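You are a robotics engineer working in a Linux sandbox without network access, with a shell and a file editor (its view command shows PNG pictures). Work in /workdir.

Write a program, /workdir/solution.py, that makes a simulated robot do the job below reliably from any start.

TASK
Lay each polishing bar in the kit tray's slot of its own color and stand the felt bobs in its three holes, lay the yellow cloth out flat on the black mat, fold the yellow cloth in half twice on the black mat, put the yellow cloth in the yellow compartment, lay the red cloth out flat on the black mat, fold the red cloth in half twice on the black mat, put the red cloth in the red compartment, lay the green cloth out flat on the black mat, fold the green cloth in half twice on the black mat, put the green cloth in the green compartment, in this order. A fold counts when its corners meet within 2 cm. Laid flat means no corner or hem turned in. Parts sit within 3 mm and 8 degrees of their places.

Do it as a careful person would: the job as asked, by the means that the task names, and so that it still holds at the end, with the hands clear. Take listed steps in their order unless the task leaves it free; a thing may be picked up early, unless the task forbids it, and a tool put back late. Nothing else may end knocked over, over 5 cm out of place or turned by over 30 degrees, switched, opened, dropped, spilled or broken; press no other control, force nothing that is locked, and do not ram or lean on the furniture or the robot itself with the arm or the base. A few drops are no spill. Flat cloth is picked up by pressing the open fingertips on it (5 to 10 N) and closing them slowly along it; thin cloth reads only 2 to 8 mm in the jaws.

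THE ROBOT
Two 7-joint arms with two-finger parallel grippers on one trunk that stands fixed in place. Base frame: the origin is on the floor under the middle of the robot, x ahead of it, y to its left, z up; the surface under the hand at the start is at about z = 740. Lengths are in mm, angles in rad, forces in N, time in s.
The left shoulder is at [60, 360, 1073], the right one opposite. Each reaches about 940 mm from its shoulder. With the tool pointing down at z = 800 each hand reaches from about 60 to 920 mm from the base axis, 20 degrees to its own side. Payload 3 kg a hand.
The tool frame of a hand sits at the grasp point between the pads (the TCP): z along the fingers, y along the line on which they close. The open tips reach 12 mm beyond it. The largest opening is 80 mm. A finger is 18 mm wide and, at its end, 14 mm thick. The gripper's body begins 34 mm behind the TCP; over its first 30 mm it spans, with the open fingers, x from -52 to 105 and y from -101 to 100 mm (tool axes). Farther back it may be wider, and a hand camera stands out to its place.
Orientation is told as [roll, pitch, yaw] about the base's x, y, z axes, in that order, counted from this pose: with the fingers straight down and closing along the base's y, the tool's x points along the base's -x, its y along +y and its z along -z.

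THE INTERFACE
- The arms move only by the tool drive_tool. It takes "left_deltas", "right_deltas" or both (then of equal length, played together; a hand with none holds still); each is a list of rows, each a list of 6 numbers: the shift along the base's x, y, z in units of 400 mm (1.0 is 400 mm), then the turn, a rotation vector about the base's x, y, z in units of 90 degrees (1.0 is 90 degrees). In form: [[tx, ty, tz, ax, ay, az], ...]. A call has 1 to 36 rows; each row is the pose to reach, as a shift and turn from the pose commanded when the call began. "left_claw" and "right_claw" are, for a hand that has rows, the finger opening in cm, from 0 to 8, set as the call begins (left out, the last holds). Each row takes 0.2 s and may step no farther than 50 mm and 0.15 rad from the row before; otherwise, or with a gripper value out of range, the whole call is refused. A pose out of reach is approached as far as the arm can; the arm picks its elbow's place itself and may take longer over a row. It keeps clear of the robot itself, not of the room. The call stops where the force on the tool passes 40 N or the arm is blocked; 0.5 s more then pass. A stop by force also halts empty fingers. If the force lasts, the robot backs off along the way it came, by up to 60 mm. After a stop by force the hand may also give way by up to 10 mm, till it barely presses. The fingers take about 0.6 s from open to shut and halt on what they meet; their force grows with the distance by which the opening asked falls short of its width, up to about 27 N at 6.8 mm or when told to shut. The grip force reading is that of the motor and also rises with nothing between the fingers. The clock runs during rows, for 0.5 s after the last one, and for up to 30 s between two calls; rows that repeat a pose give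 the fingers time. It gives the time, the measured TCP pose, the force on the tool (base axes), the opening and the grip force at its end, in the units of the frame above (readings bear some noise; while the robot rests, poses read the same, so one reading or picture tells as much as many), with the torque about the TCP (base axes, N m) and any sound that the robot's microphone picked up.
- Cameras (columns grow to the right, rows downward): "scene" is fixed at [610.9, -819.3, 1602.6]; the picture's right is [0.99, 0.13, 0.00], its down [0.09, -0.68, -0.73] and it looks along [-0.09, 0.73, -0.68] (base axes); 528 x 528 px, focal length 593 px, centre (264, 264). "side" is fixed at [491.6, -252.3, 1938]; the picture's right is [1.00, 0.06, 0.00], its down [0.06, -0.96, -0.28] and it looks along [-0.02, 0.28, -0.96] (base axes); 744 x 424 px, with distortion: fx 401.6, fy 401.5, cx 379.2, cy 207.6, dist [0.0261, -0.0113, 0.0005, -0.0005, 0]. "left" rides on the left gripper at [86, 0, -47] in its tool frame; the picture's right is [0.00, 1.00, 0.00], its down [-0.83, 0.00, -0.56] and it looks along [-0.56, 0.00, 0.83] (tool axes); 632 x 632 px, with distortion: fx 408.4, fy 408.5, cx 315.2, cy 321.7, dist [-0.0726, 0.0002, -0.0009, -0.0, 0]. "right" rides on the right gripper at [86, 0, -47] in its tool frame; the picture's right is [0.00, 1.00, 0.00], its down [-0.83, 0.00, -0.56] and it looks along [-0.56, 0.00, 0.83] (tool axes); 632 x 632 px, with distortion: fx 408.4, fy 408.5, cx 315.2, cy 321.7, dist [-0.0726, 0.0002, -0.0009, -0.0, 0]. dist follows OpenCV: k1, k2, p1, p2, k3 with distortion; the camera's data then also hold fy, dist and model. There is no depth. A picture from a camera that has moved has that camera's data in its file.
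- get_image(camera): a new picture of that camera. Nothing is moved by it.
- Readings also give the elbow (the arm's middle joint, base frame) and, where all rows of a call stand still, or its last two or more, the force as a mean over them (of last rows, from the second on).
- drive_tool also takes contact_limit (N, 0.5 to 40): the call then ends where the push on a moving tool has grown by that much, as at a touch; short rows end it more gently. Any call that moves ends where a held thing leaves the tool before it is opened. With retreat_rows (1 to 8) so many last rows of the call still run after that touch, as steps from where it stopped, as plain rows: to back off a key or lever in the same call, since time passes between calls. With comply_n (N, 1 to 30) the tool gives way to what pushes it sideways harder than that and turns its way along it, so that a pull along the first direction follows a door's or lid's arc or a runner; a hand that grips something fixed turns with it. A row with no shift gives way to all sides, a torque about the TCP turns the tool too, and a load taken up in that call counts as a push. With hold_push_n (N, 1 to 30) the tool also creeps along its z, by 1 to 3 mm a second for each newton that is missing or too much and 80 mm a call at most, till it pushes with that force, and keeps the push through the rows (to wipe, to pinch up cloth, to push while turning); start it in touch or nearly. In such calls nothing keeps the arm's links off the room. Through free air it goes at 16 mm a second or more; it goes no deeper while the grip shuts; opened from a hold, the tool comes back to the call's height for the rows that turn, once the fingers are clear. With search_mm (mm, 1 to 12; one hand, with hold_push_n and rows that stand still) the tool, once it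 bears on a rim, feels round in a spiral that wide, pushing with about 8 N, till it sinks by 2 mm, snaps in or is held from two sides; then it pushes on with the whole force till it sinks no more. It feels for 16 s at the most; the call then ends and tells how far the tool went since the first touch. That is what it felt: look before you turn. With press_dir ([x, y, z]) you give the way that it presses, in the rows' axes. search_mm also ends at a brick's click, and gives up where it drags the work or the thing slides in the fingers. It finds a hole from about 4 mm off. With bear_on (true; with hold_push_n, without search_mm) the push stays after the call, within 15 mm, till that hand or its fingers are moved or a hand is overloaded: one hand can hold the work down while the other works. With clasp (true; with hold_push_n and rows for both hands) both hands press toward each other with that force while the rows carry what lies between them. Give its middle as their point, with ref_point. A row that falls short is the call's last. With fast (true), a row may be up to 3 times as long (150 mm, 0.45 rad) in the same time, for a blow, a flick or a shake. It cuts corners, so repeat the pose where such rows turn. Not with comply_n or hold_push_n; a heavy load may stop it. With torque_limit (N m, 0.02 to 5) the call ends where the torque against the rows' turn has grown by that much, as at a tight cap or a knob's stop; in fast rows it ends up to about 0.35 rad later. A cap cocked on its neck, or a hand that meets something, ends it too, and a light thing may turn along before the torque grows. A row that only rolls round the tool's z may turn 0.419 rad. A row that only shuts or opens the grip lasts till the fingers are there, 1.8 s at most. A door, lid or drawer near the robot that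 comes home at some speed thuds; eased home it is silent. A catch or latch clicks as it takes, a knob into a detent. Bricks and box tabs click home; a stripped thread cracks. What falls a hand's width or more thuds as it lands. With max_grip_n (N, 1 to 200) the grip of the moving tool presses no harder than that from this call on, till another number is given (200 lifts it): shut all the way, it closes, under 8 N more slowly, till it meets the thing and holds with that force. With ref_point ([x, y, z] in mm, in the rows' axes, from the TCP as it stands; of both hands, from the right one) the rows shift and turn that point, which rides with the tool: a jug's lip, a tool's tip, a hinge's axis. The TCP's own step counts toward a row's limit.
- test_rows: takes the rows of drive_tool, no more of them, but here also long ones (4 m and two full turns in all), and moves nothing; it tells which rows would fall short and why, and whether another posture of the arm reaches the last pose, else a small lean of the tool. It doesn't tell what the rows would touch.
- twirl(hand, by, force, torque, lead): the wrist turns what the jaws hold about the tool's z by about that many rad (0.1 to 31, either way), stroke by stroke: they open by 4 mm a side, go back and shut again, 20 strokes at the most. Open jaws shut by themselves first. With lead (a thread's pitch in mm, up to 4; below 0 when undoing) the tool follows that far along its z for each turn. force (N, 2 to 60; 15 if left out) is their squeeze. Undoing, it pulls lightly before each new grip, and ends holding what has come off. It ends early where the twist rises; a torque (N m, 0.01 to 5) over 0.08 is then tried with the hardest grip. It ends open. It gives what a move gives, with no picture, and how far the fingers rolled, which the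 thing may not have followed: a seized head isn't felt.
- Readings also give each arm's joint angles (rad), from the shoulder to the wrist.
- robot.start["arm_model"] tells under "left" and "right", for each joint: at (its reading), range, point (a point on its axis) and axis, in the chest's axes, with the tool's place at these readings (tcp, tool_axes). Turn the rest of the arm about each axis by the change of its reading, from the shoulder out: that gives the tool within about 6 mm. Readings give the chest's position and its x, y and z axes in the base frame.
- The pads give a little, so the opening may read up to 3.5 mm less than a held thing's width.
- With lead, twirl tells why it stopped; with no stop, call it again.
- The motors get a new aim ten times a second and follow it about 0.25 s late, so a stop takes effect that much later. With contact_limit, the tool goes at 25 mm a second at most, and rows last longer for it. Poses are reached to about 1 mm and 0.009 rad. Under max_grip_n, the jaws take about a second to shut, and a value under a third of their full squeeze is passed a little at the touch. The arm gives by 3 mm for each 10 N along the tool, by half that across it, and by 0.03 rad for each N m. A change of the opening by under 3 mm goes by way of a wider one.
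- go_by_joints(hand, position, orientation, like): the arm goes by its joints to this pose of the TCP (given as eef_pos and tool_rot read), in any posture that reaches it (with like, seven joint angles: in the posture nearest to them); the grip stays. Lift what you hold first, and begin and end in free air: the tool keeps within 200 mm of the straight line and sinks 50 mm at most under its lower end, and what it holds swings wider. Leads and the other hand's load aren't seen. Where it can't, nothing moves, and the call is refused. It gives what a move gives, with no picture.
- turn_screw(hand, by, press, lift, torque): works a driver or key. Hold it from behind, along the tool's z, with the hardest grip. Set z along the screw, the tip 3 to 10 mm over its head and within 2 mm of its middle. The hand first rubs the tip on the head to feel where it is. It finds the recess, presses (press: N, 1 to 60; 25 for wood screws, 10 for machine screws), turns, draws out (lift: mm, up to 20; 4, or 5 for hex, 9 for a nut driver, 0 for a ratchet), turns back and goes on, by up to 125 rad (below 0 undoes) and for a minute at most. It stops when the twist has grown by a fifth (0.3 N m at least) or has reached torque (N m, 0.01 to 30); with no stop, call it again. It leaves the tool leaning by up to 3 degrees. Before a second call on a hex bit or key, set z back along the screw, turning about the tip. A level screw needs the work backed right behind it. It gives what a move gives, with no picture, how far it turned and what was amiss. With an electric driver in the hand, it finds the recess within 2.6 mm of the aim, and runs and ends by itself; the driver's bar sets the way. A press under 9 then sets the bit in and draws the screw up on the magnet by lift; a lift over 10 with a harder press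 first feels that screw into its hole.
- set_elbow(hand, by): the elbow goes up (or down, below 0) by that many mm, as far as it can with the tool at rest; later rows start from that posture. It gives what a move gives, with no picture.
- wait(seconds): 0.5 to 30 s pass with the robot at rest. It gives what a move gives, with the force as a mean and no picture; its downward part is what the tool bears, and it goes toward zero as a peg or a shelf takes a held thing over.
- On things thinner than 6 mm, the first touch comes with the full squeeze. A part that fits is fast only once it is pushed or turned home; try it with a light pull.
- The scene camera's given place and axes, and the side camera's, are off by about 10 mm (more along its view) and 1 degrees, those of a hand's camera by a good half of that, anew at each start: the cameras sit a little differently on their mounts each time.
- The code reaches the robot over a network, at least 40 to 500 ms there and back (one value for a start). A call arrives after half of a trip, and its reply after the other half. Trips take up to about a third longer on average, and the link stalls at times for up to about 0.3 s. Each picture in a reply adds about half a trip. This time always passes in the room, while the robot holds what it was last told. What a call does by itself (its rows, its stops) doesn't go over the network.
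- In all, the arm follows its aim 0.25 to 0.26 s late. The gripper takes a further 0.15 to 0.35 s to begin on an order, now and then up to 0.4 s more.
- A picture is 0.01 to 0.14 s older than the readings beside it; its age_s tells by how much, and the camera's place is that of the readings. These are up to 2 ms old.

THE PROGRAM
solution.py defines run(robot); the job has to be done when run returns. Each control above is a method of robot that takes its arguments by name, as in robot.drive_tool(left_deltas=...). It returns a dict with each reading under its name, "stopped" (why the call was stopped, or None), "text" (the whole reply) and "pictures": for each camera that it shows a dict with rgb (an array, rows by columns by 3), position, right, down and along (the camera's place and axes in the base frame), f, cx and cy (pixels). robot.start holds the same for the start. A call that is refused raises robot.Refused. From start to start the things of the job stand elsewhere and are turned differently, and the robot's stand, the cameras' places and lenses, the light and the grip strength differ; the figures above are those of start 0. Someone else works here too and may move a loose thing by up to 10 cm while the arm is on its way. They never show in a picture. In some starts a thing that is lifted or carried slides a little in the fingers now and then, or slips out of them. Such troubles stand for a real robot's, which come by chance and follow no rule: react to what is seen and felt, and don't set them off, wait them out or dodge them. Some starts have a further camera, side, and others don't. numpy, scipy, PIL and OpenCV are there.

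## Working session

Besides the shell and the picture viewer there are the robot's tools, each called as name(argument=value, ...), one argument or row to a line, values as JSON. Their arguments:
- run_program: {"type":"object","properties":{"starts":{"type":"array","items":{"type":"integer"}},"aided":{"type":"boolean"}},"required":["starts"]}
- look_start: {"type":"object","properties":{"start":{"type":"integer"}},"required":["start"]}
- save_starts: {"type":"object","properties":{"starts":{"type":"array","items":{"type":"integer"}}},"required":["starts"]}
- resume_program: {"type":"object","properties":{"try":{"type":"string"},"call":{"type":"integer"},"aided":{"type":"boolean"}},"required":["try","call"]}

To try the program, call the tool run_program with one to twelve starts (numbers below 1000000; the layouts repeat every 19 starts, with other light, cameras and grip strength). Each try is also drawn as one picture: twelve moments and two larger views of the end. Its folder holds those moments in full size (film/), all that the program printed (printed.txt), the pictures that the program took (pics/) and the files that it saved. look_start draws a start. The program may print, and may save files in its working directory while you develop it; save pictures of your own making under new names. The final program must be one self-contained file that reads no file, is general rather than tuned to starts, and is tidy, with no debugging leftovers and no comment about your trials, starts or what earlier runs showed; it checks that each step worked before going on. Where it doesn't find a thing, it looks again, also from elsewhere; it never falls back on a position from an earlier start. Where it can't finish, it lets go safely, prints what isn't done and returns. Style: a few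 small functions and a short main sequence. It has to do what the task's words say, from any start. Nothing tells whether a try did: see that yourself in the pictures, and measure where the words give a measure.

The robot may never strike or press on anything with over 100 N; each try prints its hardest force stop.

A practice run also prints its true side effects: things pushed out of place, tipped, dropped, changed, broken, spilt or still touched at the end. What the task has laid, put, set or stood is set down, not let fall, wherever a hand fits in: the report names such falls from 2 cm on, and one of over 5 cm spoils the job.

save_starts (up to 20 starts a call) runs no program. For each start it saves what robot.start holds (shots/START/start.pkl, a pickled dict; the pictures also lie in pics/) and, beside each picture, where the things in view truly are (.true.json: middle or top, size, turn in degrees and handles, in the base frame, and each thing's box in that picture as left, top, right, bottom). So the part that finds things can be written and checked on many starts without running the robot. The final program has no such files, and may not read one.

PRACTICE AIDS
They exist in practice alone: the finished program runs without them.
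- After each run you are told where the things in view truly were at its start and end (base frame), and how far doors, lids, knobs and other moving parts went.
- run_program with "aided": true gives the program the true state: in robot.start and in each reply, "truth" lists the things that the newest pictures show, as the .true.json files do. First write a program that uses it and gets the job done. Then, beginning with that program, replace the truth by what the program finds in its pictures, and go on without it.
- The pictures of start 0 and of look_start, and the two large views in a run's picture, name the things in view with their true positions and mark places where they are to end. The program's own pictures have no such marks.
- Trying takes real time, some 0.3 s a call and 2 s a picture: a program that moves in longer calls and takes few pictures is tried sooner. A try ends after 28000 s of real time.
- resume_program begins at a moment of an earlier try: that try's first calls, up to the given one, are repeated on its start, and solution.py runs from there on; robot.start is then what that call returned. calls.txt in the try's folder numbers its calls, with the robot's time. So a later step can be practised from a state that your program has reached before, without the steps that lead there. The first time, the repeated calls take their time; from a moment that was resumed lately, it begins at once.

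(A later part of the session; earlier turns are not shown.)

```bash
cd /workdir && wc -l src/* && cat src/a_core.py src/b_mat.py
```

```text
  286 src/a_core.py
   93 src/b_mat.py
  298 src/c_parts.py
  396 src/d_spread.py
  146 src/e_fold.py
   38 src/f_steps.py
 1257 total
"""Pack a polishing kit: bars into slots, bobs into holes, three cloths spread, folded and put away."""
from collections import namedtuple
from itertools import combinations, product

import cv2
import numpy as np
from scipy.ndimage import gaussian_filter1d, map_coordinates
from scipy.optimize import least_squares
from scipy.signal import find_peaks
from scipy.spatial.distance import cdist
from scipy.spatial.transform import Rotation
from scipy.stats import siegelslopes

PI = np.pi
HANDS = ("left", "right")
SIDE = {"left": 1, "right": -1}
OTHER = {"left": "right", "right": "left"}
UP = np.array([0.0, 0.0, 1.0])
TIP = 12.0  # the fingertips reach this far beyond the TCP
COLOURS = {  # ranges of hue and saturation
    "white": (-120, 240, 0.0, 0.24), "blue": (200, 235, 0.3, 1.0), "brown": (11, 26, 0.35, 1.0),
    "yellow": (38.5, 66, 0.58, 1.0), "red": (-25, 10.5, 0.35, 1.0), "green": (100, 160, 0.22, 1.0),
}


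class Trouble(Exception):
    """A step did not work."""


# ---------------------------------------------------------------- geometry

def vec(*values):
    return np.array(values, float)


def at(point, z):
    return vec(point[0], point[1], z)


def norm(v):
    return float(np.linalg.norm(v))


def unit(v):
    return v / max(norm(v), 1e-9)


def heading(angle):
    return vec(np.cos(angle), np.sin(angle), 0)


def bearing(v):
    return float(np.arctan2(v[1], v[0]))


def wrap(angle, period=2 * PI, about=0.0):
    return (angle - about + period / 2) % period - period / 2 + about


def spin(rotvec):
    return Rotation.from_rotvec(rotvec).as_matrix()


def tool(yaw=0.0, pitch=0.0, roll=0.0):
    """Tool axes as columns; with no angles the fingers point down and close along y."""
    return Rotation.from_euler("xyz", [roll, pitch, yaw]).as_matrix() @ np.diag([-1.0, 1.0, -1.0])


def outward(hand, turn=0.0, pitch=0.0):
    """Tool axes with the camera on the hand's own side; pitch -pi/2 points it at the other hand."""
    return tool(-SIDE[hand] * PI / 2 + turn, pitch)


# ---------------------------------------------------------------- pictures

class Picture:
    """A hand camera's picture with its corrected pose and neutral colours."""

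    def __init__(self, data, place, mount, gains):
        self.rgb = data["rgb"].astype(np.float32) * gains.astype(np.float32)
        self.lens = np.array([[data["f"], 0, data["cx"]], [0, data.get("fy", data["f"]), data["cy"]], [0, 0, 1.0]])
        self.dist = np.array(data.get("dist", np.zeros(5)), float)
        axes = np.column_stack([data["right"], data["down"], data["along"]])
        self.given = place, Rotation.from_matrix(axes).as_matrix()
        self.remount(mount)

    def remount(self, mount):
        self.eye = self.given[0] + self.given[1] @ mount[:3]
        self.axes = self.given[1] @ spin(mount[3:])

    def project(self, points):
        local = (np.asarray(points, float) - self.eye) @ self.axes
        depth = np.maximum(local[..., 2], 1e-3)
        x, y = np.clip(local[..., 0] / depth, -1.5, 1.5), np.clip(local[..., 1] / depth, -1.5, 1.5)
        k1, k2, p1, p2, k3 = self.dist
        r2 = x * x + y * y
        radial = 1 + r2 * (k1 + r2 * (k2 + r2 * k3))
        u = x * radial + 2 * p1 * x * y + p2 * (r2 + 2 * x * x)
        v = y * radial + 2 * p2 * x * y + p1 * (r2 + 2 * y * y)
        return np.stack([u, v], -1) * np.diag(self.lens)[:2] + self.lens[:2, 2]

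    def rays(self, pixels):
        flat = cv2.undistortPoints(np.asarray(pixels, float).reshape(-1, 1, 2), self.lens, self.dist)[:, 0]
        rays = np.column_stack([flat, np.ones(len(flat))]) @ self.axes.T
        return rays / np.linalg.norm(rays, axis=1, keepdims=True)

    def on_plane(self, pixels, z):
        rays = self.rays(pixels)
        return self.eye + rays * ((z - self.eye[2]) / rays[:, 2])[:, None]

    def sees(self, points, margin=2):
        pixels = self.project(points)
        return np.all((pixels > margin) & (pixels < vec(*self.rgb.shape[1::-1]) - 1 - margin), axis=-1)

    def sample(self, points):
        """Colours at a grid of points; black where the picture does not reach."""
        pixels = self.project(points).astype(np.float32)
        return cv2.remap(self.rgb, pixels[..., 0], pixels[..., 1], cv2.INTER_LINEAR)


class Plan:
    """A picture redrawn as seen from above, for things at the height of middle; rows run along x."""

    def __init__(self, picture, middle, reach, cell=1.0):
        self.corner, self.cell = middle - vec(reach, reach, 0), cell
        steps = np.arange(0, 2 * reach, cell)
        self.points = self.corner + np.stack(np.meshgrid(steps, steps, [0.0], indexing="ij"), -1)[:, :, 0]
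        self.rgb = picture.sample(self.points)
        self.seen = picture.sees(self.points)

    def place(self, pixels):
        """Base coordinates of (column, row) pixels."""
        pixels = np.asarray(pixels, float)
        return self.corner + self.cell * np.stack([pixels[..., 1], pixels[..., 0], 0 * pixels[..., 0]], -1)


def coloured(rgb, colour):
    """Brightness where the picture has this colour, zero elsewhere."""
    hue, saturation, value = cv2.split(cv2.cvtColor(cv2.GaussianBlur(rgb, (0, 0), 0.8), cv2.COLOR_RGB2HSV))
    hue = wrap(hue, 360, 60)
    first, last, palest, deepest = COLOURS[colour]
    return value * ((first <= hue) & (hue <= last) & (palest <= saturation) & (saturation <= deepest) & (value > 14))


def patches(mask, least=20):
    """The connected parts of a mask, largest first."""
    count, labels, stats, _ = cv2.connectedComponentsWithStats(mask.astype(np.uint8))
    order = sorted(range(1, count), key=lambda i: -stats[i, cv2.CC_STAT_AREA])
    return [labels == i for i in order if stats[i, cv2.CC_STAT_AREA] >= least]


def outline(mask):
    contours, _ = cv2.findContours(mask.astype(np.uint8), cv2.RETR_EXTERNAL, cv2.CHAIN_APPROX_NONE)
    return max(contours, key=len)[:, 0].astype(float)


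def grown(mask, size):
    return cv2.dilate(mask.astype(np.uint8), cv2.getStructuringElement(cv2.MORPH_ELLIPSE, (size | 1, size | 1))) > 0


def opened(mask, size):
    return grown(~grown(~mask, size), size)


def box_round(points):
    """Middle, length, width and bearing of the smallest rectangle round points on a level."""
    (x, y), (a, b), degrees = cv2.minAreaRect(points[:, :2].astype(np.float32))
    return vec(x, y, points[0, 2]), max(a, b), min(a, b), wrap(np.radians(degrees + (a < b) * 90), PI)


def faces(plan, colour, length, width, slack):
    """Middle and bearing of each evenly lit face of this colour and size, brightest first."""
    light, found = coloured(plan.rgb, colour), []
    peaks = cv2.GaussianBlur(light, (0, 0), 2.5 / plan.cell)
    for _ in range(25):
        spot = np.unravel_index(peaks.argmax(), peaks.shape)
        if peaks[spot] < 45:
            break
        for share in (0.88, 0.8):
            labels = cv2.connectedComponents(opened(light > share * peaks[spot], 5).astype(np.uint8))[1]
            face = (labels == labels[spot]) & (labels > 0)
            if face.any():
                middle, long, short, yaw = box_round(plan.place(outline(face)))
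                full = face.sum() * plan.cell ** 2 > 0.7 * long * short
                if full and max(abs(long - length), abs(short - width)) < slack:
                    found.append((middle, yaw))
                    break
        face[spot] = True
        peaks[grown(face, int(12 / plan.cell))] = 0
    return found


def meeting(eyes, rays):
    """The point nearest to all the rays, and its greatest distance from one of them."""
    across = [np.eye(3) - np.outer(ray, ray) for ray in rays]
    point = np.linalg.lstsq(sum(across), sum(a @ eye for a, eye in zip(across, eyes)), rcond=None)[0]
    return point, max(norm(a @ (point - eye)) for a, eye in zip(across, eyes))


# ---------------------------------------------------------------- the robot

class Rig:
    """The robot, driven by poses in the base frame, with calibrated hand cameras."""

    def __init__(self, robot):
        self.robot, self.state = robot, robot.start
        self.mount = {hand: np.zeros(6) for hand in HANDS}
        self.gains = {hand: np.ones(3) for hand in HANDS}
        self.camera = {}
        for hand in HANDS:
            data, axes = robot.start["pictures"][hand], self.axes(hand)
            self.camera[hand] = (data["position"] - self.tcp(hand)) @ axes, data["along"] @ axes

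    def tcp(self, hand):
        return vec(*self.state[hand + "_eef_pos"])

    def axes(self, hand):
        return tool(*self.state[hand + "_tool_rot"][::-1])

    def width(self, hand):
        return self.state[hand + "_width"]

    def look(self, hand):
        place = self.tcp(hand) + self.axes(hand) @ self.camera[hand][0]
        return Picture(self.robot.get_image(camera=hand)["pictures"][hand], place, self.mount[hand], self.gains[hand])

    def viewpoint(self, hand, target, distance, axes):
        """The tool pose from which the hand's camera looks at target."""
        place, along = self.camera[hand]
        return target - axes @ (place + distance * along), axes

    def drive(self, rows, jaws=None, **options):
        """One call with rows of (shift in mm, turn in rad); tells why it was stopped, if it was."""
        for hand, steps in rows.items():
            options[hand + "_deltas"] = (np.array(steps, float) / np.repeat([400, PI / 2], 3)).tolist()
            if jaws is not None:
                options[hand + "_claw"] = jaws / 10
        try:
            self.state = self.robot.drive_tool(**options)
        except self.robot.Refused as refusal:
            raise Trouble(f"a move was refused: {refusal}") from refusal
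        return self.state["stopped"]

    def stay(self, hands, rows=1, **options):
        return self.drive({hand: np.zeros((rows, 6)) for hand in hands}, **options)

    def follow(self, ways, step=45.0, ease=False, rest=0, **options):
        """Take each hand through its (point, axes) stations in step with the other; axes may be None."""
        paths = self.interpolate(ways, step, ease, rest)
        bases = {hand: (self.tcp(hand), self.axes(hand)) for hand in ways}
        for first in range(0, max(map(len, paths.values())), 36):
            parts = {hand: path[first:first + 36] for hand, path in paths.items()}
            rows = {hand: [[*(point - bases[hand][0]), *Rotation.from_matrix(axes @ bases[hand][1].T).as_rotvec()]
                           for point, axes in part] for hand, part in parts.items()}
            if self.drive(rows, **options):
                break
            bases = {hand: part[-1] for hand, part in parts.items()}
        return self.state["stopped"]

    def interpolate(self, ways, step, ease, rest):
        count, legs = max(map(len, ways.values())), {}
        for hand, way in ways.items():
            point, axes, legs[hand] = self.tcp(hand), self.axes(hand), []
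            for goal, goal_axes in list(way) + [way[-1]] * (count - len(way)):
                goal_axes = axes if goal_axes is None else goal_axes
                legs[hand].append((point, axes, goal - point, Rotation.from_matrix(goal_axes @ axes.T).as_rotvec()))
                point, axes = goal, goal_axes
        cost = np.max([[max(norm(leg[2]) / step, norm(leg[3]) / 0.14, 1e-6) for leg in legs[hand]] for hand in ways], 0)
        ticks = np.arange(int(np.ceil(cost.sum())) + 4 * ease)
        speed = np.minimum(np.minimum(ticks + 1, len(ticks) - ticks), 5 if ease else 1)
        progress = np.interp(np.cumsum(speed) / speed.sum() * cost.sum(), np.r_[0, np.cumsum(cost)], range(count + 1))
        paths = {hand: [] for hand in ways}
        for part in np.r_[progress, [count] * rest]:
            index = min(int(part), count - 1)
            for hand in ways:
                point, axes, shift, turn = legs[hand][index]
                paths[hand].append((point + (part - index) * shift, spin((part - index) * turn) @ axes))
        return paths

    def move(self, ways, **options):
        """Like follow, for free air: being stopped is trouble."""
        if self.follow(ways, **options):
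            raise Trouble(self.state["stopped"])

    def go(self, hand, point, axes=None, **options):
        self.move({hand: [(point, axes)]}, **options)


# ---------------------------------------------------------------- the mat and the cameras

MAT, MAT_THICK = 300.0, 3.0
EDGE_BLUR = 0.8  # a dark thing looks smaller than it is, and so this much farther away
CALIBRATION_VIEWS = ((0.0, 0.3, 400), (1.3, -0.05, 400), (2.3, 0.25, 370), (3.2, 0.6, 340))  # yaw, pitch, distance


def rest_pose(hand):
    return vec(430, SIDE[hand] * 430, 1060), outward(hand)


def rough_mat(picture, z):
    """Middle and bearing of the dark square of the mat's size, or None."""
    plan = Plan(picture, at(picture.eye + picture.axes[:, 2] * (picture.eye[2] - z), z), 450, 2.0)
    grey = cv2.GaussianBlur(plan.rgb.max(axis=2), (0, 0), 1)
    for level in np.percentile(grey[plan.seen], [20, 30, 40, 15, 50, 10]):
        for part in patches(opened(plan.seen & (grey < 1.25 * level), 11), 0.75 * (MAT / 2) ** 2):
            middle, length, width, yaw = box_round(plan.place(outline(part)))
            if max(abs(length - MAT), abs(width - MAT)) < 20:
                return middle, wrap(yaw, PI / 2)
    return None


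def mat_edge(picture, middle, bearing_out):
    """Two pixels on the side of the mat that faces that way, or None."""
    out, along = heading(bearing_out), heading(bearing_out + PI / 2)
    across, places = np.arange(-40, 40, 0.25), np.linspace(-0.42, 0.42, 41) * MAT
    points = middle + np.outer(places, along)[:, None] + np.outer(across + MAT / 2, out)
    grey = np.mean([picture.sample(points + along * shift).mean(axis=2) for shift in (-2, 0, 2)], axis=0)
    light = gaussian_filter1d(grey, 4, axis=1) > 1.25 * np.median(grey[:, :40], axis=1, keepdims=True)
    slope, columns = gaussian_filter1d(grey, 3, axis=1, order=1) ** 3, np.arange(len(across))
    best = (slope * (np.abs(columns - light.argmax(axis=1)[:, None]) < 10)).argmax(axis=1)
    weight = np.maximum(slope, 1e-9) * (np.abs(columns - best[:, None]) <= 6)
    edge = weight @ across / weight.sum(axis=1)
    rise, offset = siegelslopes(edge, places)
    good = light.any(axis=1) & (np.abs(edge - offset - rise * places) < 0.4)
    if good.sum() < 18:
        return None
    ends = places[good][[0, -1]]
    line = np.polyval(np.polyfit(places[good], edge[good], 1), ends)
    return picture.project(middle + np.outer(ends, along) + np.outer(line + MAT / 2, out))


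def fit_mounts(pictures, middle, yaw):
    """Each camera's offset on its mount and the mat's pose that agree with all pictures."""
    spread, shake = np.repeat([5, 0.01], 3), 0.001
    views = [(index, picture) for index, hand in enumerate(HANDS) for picture in pictures[hand]]
    edges = [[mat_edge(picture, middle, yaw + side * PI / 2) for side in range(4)] for _, picture in views]

    def misfit(x):
        mounts, shakes, errors = x[4:16].reshape(2, 6) * spread, x[16:].reshape(-1, 3) * shake, []
        for (index, picture), own, sides in zip(views, shakes, edges):
            picture.remount(mounts[index] + np.r_[0, 0, 0, own])
            for side, pixels in enumerate(sides):
                out = heading(x[3] / 100 + side * PI / 2)
                foot_shows = (picture.eye - middle) @ out > MAT / 2
                if pixels is not None:
                    errors.extend((picture.on_plane(pixels, x[2] - MAT_THICK * foot_shows) - x[:3]) @ out - MAT / 2)
        return np.r_[errors, 0.15 * x[4:]]

    first = np.r_[middle, yaw * 100, np.zeros(12 + 3 * len(views))]
    fit = least_squares(misfit, least_squares(misfit, first).x, loss="soft_l1", f_scale=0.4)
    errors = np.abs(fit.fun[:4 - len(first)])
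    if len(errors) < 6 * len(views) or np.median(errors) > 0.4:
        raise Trouble("the cameras do not agree on the mat")
    return dict(zip(HANDS, fit.x[4:16].reshape(2, 6) * spread)), fit.x[:3], fit.x[3] / 100


def find_mat(rig):
    for y in (180, 330, 30):
        rig.go("left", *rig.viewpoint("left", vec(480, y, 743), 480, tool(0, 0.45)), jaws=80, rest=1)
        found = rough_mat(rig.look("left"), 743)
        if found:
            return found
    raise Trouble("the mat is not in sight")


def calibrate(rig):
    """Find the mat, and from several views of it where the cameras sit and how they tint."""
    rig.move({hand: [(at(rig.tcp(hand), 1060), None), rest_pose(hand)] for hand in HANDS}, jaws=80)
    middle, yaw = find_mat(rig)
    pictures = {hand: [] for hand in HANDS}
    for hand in HANDS:
        for turn, pitch, distance in CALIBRATION_VIEWS:
            rig.go(hand, *rig.viewpoint(hand, middle, distance, tool(-SIDE[hand] * turn, pitch)), rest=2)
            pictures[hand].append(rig.look(hand))
        rig.go(hand, *rest_pose(hand))
        tint = np.median([np.median(Plan(p, middle, 100, 4.0).rgb, axis=(0, 1)) for p in pictures[hand]], axis=0)
        rig.gains[hand] = tint.mean() / tint
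    rig.mount, middle, _ = fit_mounts(pictures, middle, yaw)
    return middle + EDGE_BLUR * UP
```

```bash
cd /workdir && cat src/d_spread.py
```

```text
# ---------------------------------------------------------------- seeing cloth

CLOTH, LAYER = 243.0, 1.4


class Cloth:
    """A cloth's outline as seen from above."""

    def __init__(self, plan, mask):
        self.plan, self.mask = plan, mask
        self.share = mask.sum() * (plan.cell / CLOTH) ** 2
        self.edge = gaussian_filter1d(plan.place(outline(mask)), 1.0, axis=0, mode="wrap")
        self.middle = plan.place(np.argwhere(mask).mean(axis=0)[::-1])

    def foothold(self, hand, yaws, merit):
        """The place of highest merit where both open fingers stand on the cloth, and the tool's yaw."""
        depth = cv2.distanceTransform(self.mask.astype(np.uint8), cv2.DIST_L2, 5)
        cells = np.argwhere(self.mask)[::5]
        points, options = self.plan.place(cells[:, ::-1]), []
        worth = merit(points) - 3 * np.maximum(overreach(hand, points) + 30, 0)
        for yaw in yaws:
            reach = heading(yaw + PI / 2)[:2] * (PINCH / 2 + 7)
            footing = np.min([map_coordinates(depth, (cells + k * reach).T, order=0) for k in (-1, 0, 1)], axis=0)
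            score = worth + 10 * np.minimum(footing - 8, 0)
            options.append((score.max(), points[score.argmax()], yaw))
        return max(options, key=lambda option: option[0])[1:]

    def yaw(self, about):
        return wrap(box_round(self.edge)[3], PI / 2, about)

    def corners(self, ahead):
        """The two corners on the side that faces ahead: the one to the left of that way, and the other."""
        return [self.edge[np.argmax(self.edge @ (ahead + side * np.cross(UP, ahead)))] for side in (1, -1)]

    def quadrangle(self, about):
        """Where the straight lines along the four sides cross, and how far the outline strays from them."""
        lines = []
        for side in range(4):
            out = heading(self.yaw(about) + side * PI / 2)
            a, b = self.corners(out)
            lines.append(self.rim((a + b) / 2, out, 0.38 * norm(a - b)))
        corners = np.array([at(np.linalg.solve([m[:2], n[:2]], [m @ p, n @ q]), p[2])
                            for (p, m), (q, n) in zip(lines, lines[1:] + lines[:1])])
        stray = np.abs(np.max([(self.edge - p) @ n for p, n in lines], axis=0)).max()
        return corners, max(stray, cdist(corners, self.edge).min(axis=1).max())

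    def bluntness(self):
        """The greatest width of a corner just behind its tip."""
        widths = []
        for side in range(4):
            out = heading(self.yaw(0) + PI / 4 + side * PI / 2)
            reach = self.edge @ out
            widths.append(np.ptp(self.edge[reach > reach.max() - 4] @ np.cross(UP, out)))
        log('   blunt', np.array(widths))
        return max(widths)

    def fits(self, about, lengths, widths, slack):
        """Whether it is a neat rectangle whose sides along and across that bearing are within these limits."""
        try:
            corners, stray = self.quadrangle(about)
        except Trouble:
            return False
        sides = np.linalg.norm(corners - np.roll(corners, -1, axis=0), axis=1)
        log('   QUAD', sides, 'diag', norm(corners[0] - corners[2]), norm(corners[1] - corners[3]), 'stray', float(stray))
        return stray < slack and all(low < side < high for side, (low, high) in zip(sides, (lengths, widths) * 2))

    def is_flat(self):
        return self.fits(0, (234, 255), (234, 255), 9) and self.bluntness() < 17.5

    def is_packet(self):
        """Whether it is as small and as square as a cloth folded twice, with no layer sticking out."""
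        _, length, width, _ = box_round(self.edge)
        log('   PACKET %.3f' % self.share, length, width)
        return length < CLOTH / 2 + 26 and self.share > 0.21

    def lies_on(self, mat):
        return np.abs(self.edge - mat)[:, :2].max() < MAT / 2 + 3

    def rim(self, point, out, reach=30):
        """Where the outline that faces out passes point, and the way it faces there."""
        along = np.cross(UP, out)
        a, b = (self.edge - point) @ along, (self.edge - point) @ out
        near = (np.abs(a) < reach) & (np.abs(b) < 45)
        if near.sum() < reach:
            raise Trouble("the cloth's edge is not where it should be")
        slope, offset = siegelslopes(b[near], a[near])
        return point + offset * out, unit(out - slope * along)


def see_cloth(picture, colour, near, reach=320):
    """The largest piece of this colour round near that is no mere marking, or None."""
    plan = Plan(picture, near, reach)
    mask = opened(~opened(~(coloured(plan.rgb, colour) > 0), 7), 3)
    parts = [part for part in patches(mask, 5000) if opened(part, 25).sum() > 4500]
    return Cloth(plan, parts[0]) if parts else None


def view_mat(rig, mat, colour, hand="right"):
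    """The cloth on the mat as this hand sees it."""
    if hand == "right":
        park(rig, "left")
    travel(rig, hand, *rig.viewpoint(hand, mat, 400, outward(hand, 0, 0.3)), jaws=80, rest=1)
    cloth = see_cloth(rig.look(hand), colour, mat + 2 * UP)
    if not cloth:
        raise Trouble("the cloth is not on the mat")
    log('CLOTH %.3f' % cloth.share, *box_round(cloth.edge))
    return cloth


# ---------------------------------------------------------------- handling cloth

PINCH = 48.0  # the jaws' opening before a pinch
TUCK, HIGH_TUCK = -0.06, -0.22  # these leans keep the right hand's camera above the bars, and above the bobs
INSET = 14.0  # a hem is pinched this far from its ends
NEAREST = 262.0  # the arms get no hem nearer to the robot than this
SKEW = 0.06  # a cloth laid at this angle leaves room for both arms at its near and far hems


def pair(middle, yaw, span, lean=0.0):
    """Poses of the hands side by side, closing along yaw and leaning apart."""
    return {hand: (middle + SIDE[hand] * span / 2 * heading(yaw + PI / 2), outward(hand, yaw, -lean)) for hand in HANDS}


def stand(axes, opening):
    """How high the TCP is when the lowest edge of a finger touches a level."""
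    return np.abs(axes[2]) @ vec(9, opening / 2 + 14, TIP)


def press(rig, hands, force):
    for _ in range(3):
        if not rig.stay(hands, 3, hold_push_n=force):
            return


def touch(rig, holds, surface, opening, force):
    """Set each hand's fingers down at its (point, axes) and press."""
    def above(height):
        return {hand: [(at(point, surface + stand(axes, opening) + height), axes)] for hand, (point, axes) in holds.items()}

    for hand, [(point, axes)] in sorted(above(11).items(), reverse=True):
        if norm(rig.tcp(hand) - point) > 65:
            travel(rig, hand, point + 60 * UP, axes, point[2] + 60, jaws=opening)
        elif abs(rig.width(hand) - opening) > 20:
            rig.stay([hand], jaws=opening)
    rig.move(above(11), jaws=opening, rest=1)
    if any(norm(rig.tcp(hand) - point) > 8 for hand, [(point, _)] in above(11).items()):
        raise Trouble("the hands do not get to the cloth")
    rig.follow(above(4), step=5, rest=1)
    rig.follow(above(0.5), step=1.5)
    press(rig, holds, force)


def slide(rig, goals, force, step=5):
    """Push the pressing fingers to each hand's (point, axes), taking the cloth along."""
    for _ in range(5):
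        ways = {hand: [(at(point, rig.tcp(hand)[2]), axes)] for hand, (point, axes) in goals.items()}
        if not rig.follow(ways, step=step, hold_push_n=force):
            return
        press(rig, goals, force)


def pinch(rig, holds, surface, force=7):
    """Press open fingers on the cloth at each hand's (point, axes), close them along it and raise them a little."""
    for opening in (PINCH, PINCH + 6, PINCH + 12):
        touch(rig, holds, surface, opening, force)
        for _ in range(3):
            if not rig.stay(holds, jaws=0, hold_push_n=force):
                break
            press(rig, holds, force)
        widths = {hand: rig.width(hand) for hand in holds}
        lift(rig, holds, 10)
        log('PINCH', opening, [(h[0], widths[h], rig.width(h)) for h in holds])
        holds = {hand: pose for hand, pose in holds.items() if widths[hand] < 1.1 or rig.width(hand) < 0.7}
        if not holds:
            return
    raise Trouble("the fingers missed the cloth")


def let_go(rig, hands, sweep=np.zeros(3)):
    """Open the fingers, brush the pinched ridge over, and lift the hands."""
    rig.stay(hands, jaws=40)
    rig.move({hand: [(rig.tcp(hand) + sweep, None), (rig.tcp(hand) + 1.3 * sweep + 20 * UP, None),
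                     (rig.tcp(hand) + 1.3 * sweep + 90 * UP, None)] for hand in hands}, step=20)


def held_span(rig):
    return norm((rig.tcp("left") - rig.tcp("right"))[:2])


def hang(rig, middle, yaw, span, lean=0.0):
    """Lift what both hands hold and carry it, turning as one, until it hangs from middle."""
    left, right = rig.tcp("left"), rig.tcp("right")
    first = np.r_[at((left + right) / 2, max(left[2], right[2], middle[2] - 60)), bearing(left - right) - PI / 2, held_span(rig)]
    stations = [pair(row[:3], *row[3:], lean)
                for row in np.linspace(first, np.r_[middle, yaw, span], 2 + int(abs(yaw - first[3]) / 0.3))[1:]]
    rig.move({hand: [(at(rig.tcp(hand), first[2]), None)] + [poses[hand] for poses in stations] for hand in HANDS},
             step=35, ease=True, rest=2)
    if min(map(rig.width, HANDS)) < 0.6:
        raise Trouble("the cloth slipped out of the fingers")


def pull_taut(rig, most):
    """Draw the left hand away until the cloth between the hands is just tight; gives their distance."""
    line = unit(at(rig.tcp("left") - rig.tcp("right"), 0))
    was = held_span(rig)
    st = rig.follow({"left": [(rig.tcp("left") + most * line, None)]}, step=2, contact_limit=3)
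    log('TAUT', was, held_span(rig), bool(st))
    return held_span(rig) - 3


def lay(rig, tail, yaw, forward, span, depth, lean=0.0, slack=0.0, ending=((-18, 48), (14, 18))):
    """Let the cloth hang that deep between the hands and lay it from tail on, forward (1) or backward (-1) along yaw.

    The ending's stations give the hands' way from where the cloth would end, and their height.
    """
    ahead = forward * heading(yaw)
    hang(rig, tail - 15 * ahead + (depth + 75) * UP, yaw, span, lean)
    if slack:
        span = pull_taut(rig, slack)
    stations = [pair(tail + (depth + TIP) * UP, yaw, span, lean)]
    stations += [pair(tail + (depth + along) * ahead + up * UP, yaw, span, lean) for along, up in ending]
    rig.move({hand: [poses[hand] for poses in stations] for hand in HANDS}, step=20, ease=True)
    return ahead, span


# ---------------------------------------------------------------- spreading a cloth

HANG_AHEAD, HANG_HEIGHT = 495.0, 530.0  # there, before the robot and above the mat, both wrists turn freely


def watching(hand, apex, turn):
    """The pose from which a hand's camera looks level at a cloth that hangs from apex."""
    axes = outward(hand, -SIDE[hand] * turn, 0.6 - PI / 2)
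    return apex - 300 * (unit(at(axes[:, 2], 0)) + UP), axes


def tip_rays(picture, colour, apex):
    """Rays to the three lowest tips in the outline of the cloth that hangs from apex."""
    parts = patches(opened(coloured(picture.rgb, colour) > 0, 3), 400)
    if not parts:
        raise Trouble("no cloth hangs from the hand")
    axis = picture.project(apex - np.outer(np.arange(40, 260, 20), UP))
    rays = picture.rays(min(map(outline, parts), key=lambda edge: cdist(axis, edge).min(axis=1).mean()))
    facing = unit(at(apex - picture.eye, 0))
    drop = -rays[:, 2] * ((apex - picture.eye) @ facing) / (rays @ facing)
    rays, drop = np.roll(rays, -drop.argmin(), axis=0), gaussian_filter1d(np.roll(drop, -drop.argmin()), 2)
    return rays[sorted(find_peaks(drop, prominence=2)[0], key=lambda i: -drop[i])[:3]]


def lowest_tip(rig, holder, colour):
    """The lowest tip of the hanging cloth on which three pictures from the free hand agree."""
    free, apex, pictures = OTHER[holder], rig.tcp(holder), []
    for turn in (0.45, -0.3, 0.07):
        rig.go(free, *watching(free, apex, turn), jaws=80, rest=1)
        pictures.append(rig.look(free))
    eyes = [picture.eye for picture in pictures]
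    tips = [meeting(eyes, rays) for rays in product(*(tip_rays(picture, colour, apex) for picture in pictures))]
    tips = [(point, miss) for point, miss in tips if norm((point - apex)[:2]) < 150 and norm(point - apex) < 370]
    if not tips:
        raise Trouble("the hanging cloth shows no tip")
    return min(tips, key=lambda tip: tip[0][2] + 6 * tip[1])[0]


def catch(rig, holder, colour):
    """Take the lowest tip of the hanging cloth with the free hand; gives the length between the hands."""
    free, apex = OTHER[holder], rig.tcp(holder)
    aside, level = vec(0, SIDE[free], 0), outward(free, 0, -PI / 2)
    for _ in range(3):
        goal = lowest_tip(rig, holder, colour) + 12 * UP
        log('TIP', goal - apex)
        rig.go(free, goal + 110 * aside, level, jaws=70, rest=1)
        rig.go(free, goal, step=35)
        rig.stay([free], jaws=0)
        if rig.width(free) > 0.6:
            return norm(goal - apex)
        rig.go(free, goal + 110 * aside, jaws=70)
    raise Trouble("the fingers missed the hanging cloth")


def hand_over(rig, holder, apex, length):
    """Bring the caught tip up to apex and let the holder go."""
    free, mirror, slack = OTHER[holder], vec(1, SIDE[holder], 1), np.clip(0.7 * length, 150, 200)
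    rig.move({free: [(apex + mirror * vec(0, -90, -220), outward(free, 0, -0.8)),
                     (apex + mirror * vec(0, -20, -110), outward(free))],
              holder: [(apex + mirror * vec(0, slack - 120, -80), None),
                       (apex + mirror * vec(0, slack - 20, -150), outward(holder, 0, -0.7))]}, ease=True)
    rig.stay([holder], jaws=70)
    rig.move({free: [(apex, outward(free))], holder: [watching(holder, apex, 0.45)]}, ease=True)
    if norm(rig.tcp(free) - apex) > 30:
        raise Trouble("the arm does not get the cloth up")


def pick_cloth(rig, mat, tray, colour):
    """Find the cloth wherever it lies and pinch it near its rim, or in its middle if it is on the tray; gives the hand."""
    cloth = survey(rig, "left", mat + vec(90, 200, 10), lambda picture, near: see_cloth(picture, colour, near), "the cloth")
    on_tray = tray.covers(cloth.middle)
    hand, sense = ("right", -1) if on_tray else ("left", 1)
    point, yaw = cloth.foothold(hand, np.linspace(-1.2, 0.9, 8) * SIDE[hand],
                                lambda points: sense * np.linalg.norm(points - cloth.middle, axis=1))
    park(rig, OTHER[hand])
    pinch(rig, {hand: (point, tool(yaw))}, mat[2] + on_tray * TRAY_HEIGHT)
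    return hand


def take_diagonal(rig, mat, colour, holder):
    """Pass the cloth from hand to hand until they hold opposite corners; gives the distance between these."""
    apex, free = vec(HANG_AHEAD, mat[1] - 30, mat[2] + HANG_HEIGHT), OTHER[holder]
    rig.move({holder: [(at(rig.tcp(holder), mat[2] + 340), None), (apex, outward(holder))],
              free: [watching(free, apex, 0.45)]}, ease=True)
    length = catch(rig, holder, colour)
    for _ in range(4):
        hand_over(rig, holder, apex, length)
        holder = OTHER[holder]
        length = catch(rig, holder, colour)
        log('LEN', length)
        if length > 258:
            break
    return length + 15


def open_up(rig, mat, colour, span):
    """Lay the cloth, held by opposite corners, as a triangle; take its tip instead of one and lay it as a square."""
    middle = vec(max(mat[0] + 100, 578), mat[1] + span / 2 - 125, mat[2])
    rig.move({hand: [pose] for hand, pose in pair(middle + 330 * UP, 0, span).items()}, ease=True)
    let_go(rig, ["left"], 20 * lay(rig, middle - vec(12, 0, 0), 0, -1, span, 178)[0])
    cloth, held = view_mat(rig, mat, colour, "left"), at(rig.tcp("right"), mat[2] + 2)
    tip = max(cloth.edge, key=lambda p: p[0] - 0.5 * abs(norm(p - held) - 235))
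    hem = unit(held - tip)
    inward = np.cross(UP, hem) * np.sign(np.cross(UP, hem) @ (cloth.middle - tip))
    pinch(rig, {"left": (tip + 36 * inward + 20 * hem, outward("left", wrap(bearing(inward), PI)))}, mat[2])
    lay(rig, mat + vec(143, -10, 0), 0, -1, 208, 200, slack=30, ending=((0, 48), (18, 24)))
    let_go(rig, HANDS)


def hem_holds(ends, inside):
    """Poses of the hands at a hem's left and right ends, shifted that far ahead."""
    yaw = bearing(ends[0] - ends[1]) - PI / 2
    return pair(sum(ends) / 2 + inside * heading(yaw), yaw, norm(ends[0] - ends[1]) - 2 * INSET, TUCK)


def spot(mat, ahead=0.0):
    """A point on the line along which a cloth is laid out."""
    return mat + vec(0, -4, 0) + ahead * heading(SKEW)


def lay_anew(rig, mat, cloth):
    """Lift the cloth by its far hem and lay it down forward; this hem ends folded under."""
    tab, drag = 8, 50
    pinch(rig, hem_holds(cloth.corners(heading(cloth.yaw(0))), -tab - PINCH / 2), mat[2])
    depth = CLOTH - tab - PINCH
    ahead, _ = lay(rig, spot(mat, 146 - depth - drag), SKEW, 1, held_span(rig) - 4, depth, HIGH_TUCK, slack=24,
                   ending=((drag - 32, 48), (drag, 19)))
    let_go(rig, HANDS, 22 * ahead)


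def draw(rig, mat, cloth, reach):
    """Press the near corners with shut fingers and draw them that far from the mat's middle; this unrolls the far hem."""
    inside, force = 18, 5
    touch(rig, hem_holds(cloth.corners(-heading(cloth.yaw(0)))[::-1], inside), mat[2], 4, force)
    slide(rig, pair(spot(mat, inside - min(reach, mat[0] - NEAREST)), SKEW, held_span(rig) + 3, TUCK), force)
    lift(rig, HANDS, 40)


def centre(rig, mat, cloth):
    """Drag the flat cloth to the middle of the mat under the right hand's open fingers."""
    shift = at(mat - cloth.middle, 0)
    grip, axes = cloth.middle + 85 * unit(shift), tool(wrap(bearing(shift), PI, 0.8))
    touch(rig, {"right": (grip, axes)}, mat[2], 76, 5)
    slide(rig, {"right": (grip + shift, axes)}, 5)
    lift(rig, ["right"], 40)


def lay_flat(rig, mat, tray, colour):
    """Spread the cloth on the mat; gives it as it lies."""
    open_up(rig, mat, colour, take_diagonal(rig, mat, colour, pick_cloth(rig, mat, tray, colour)))
    cloth = view_mat(rig, mat, colour)
    for _ in range(2):
        if cloth.share < 0.55:
            break
        lay_anew(rig, mat, cloth)
        cloth = view_mat(rig, mat, colour)
        for reach in (148, 184):
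            draw(rig, mat, cloth, reach)
            cloth = view_mat(rig, mat, colour)
            log('   BL', cloth.bluntness())
            if cloth.is_flat():
                break
        if cloth.is_flat() and not cloth.lies_on(mat):
            centre(rig, mat, cloth)
            cloth = view_mat(rig, mat, colour)
        if cloth.is_flat() and cloth.lies_on(mat):
            log('FLAT!')
            return cloth
    raise Trouble("the cloth does not lie flat")
```

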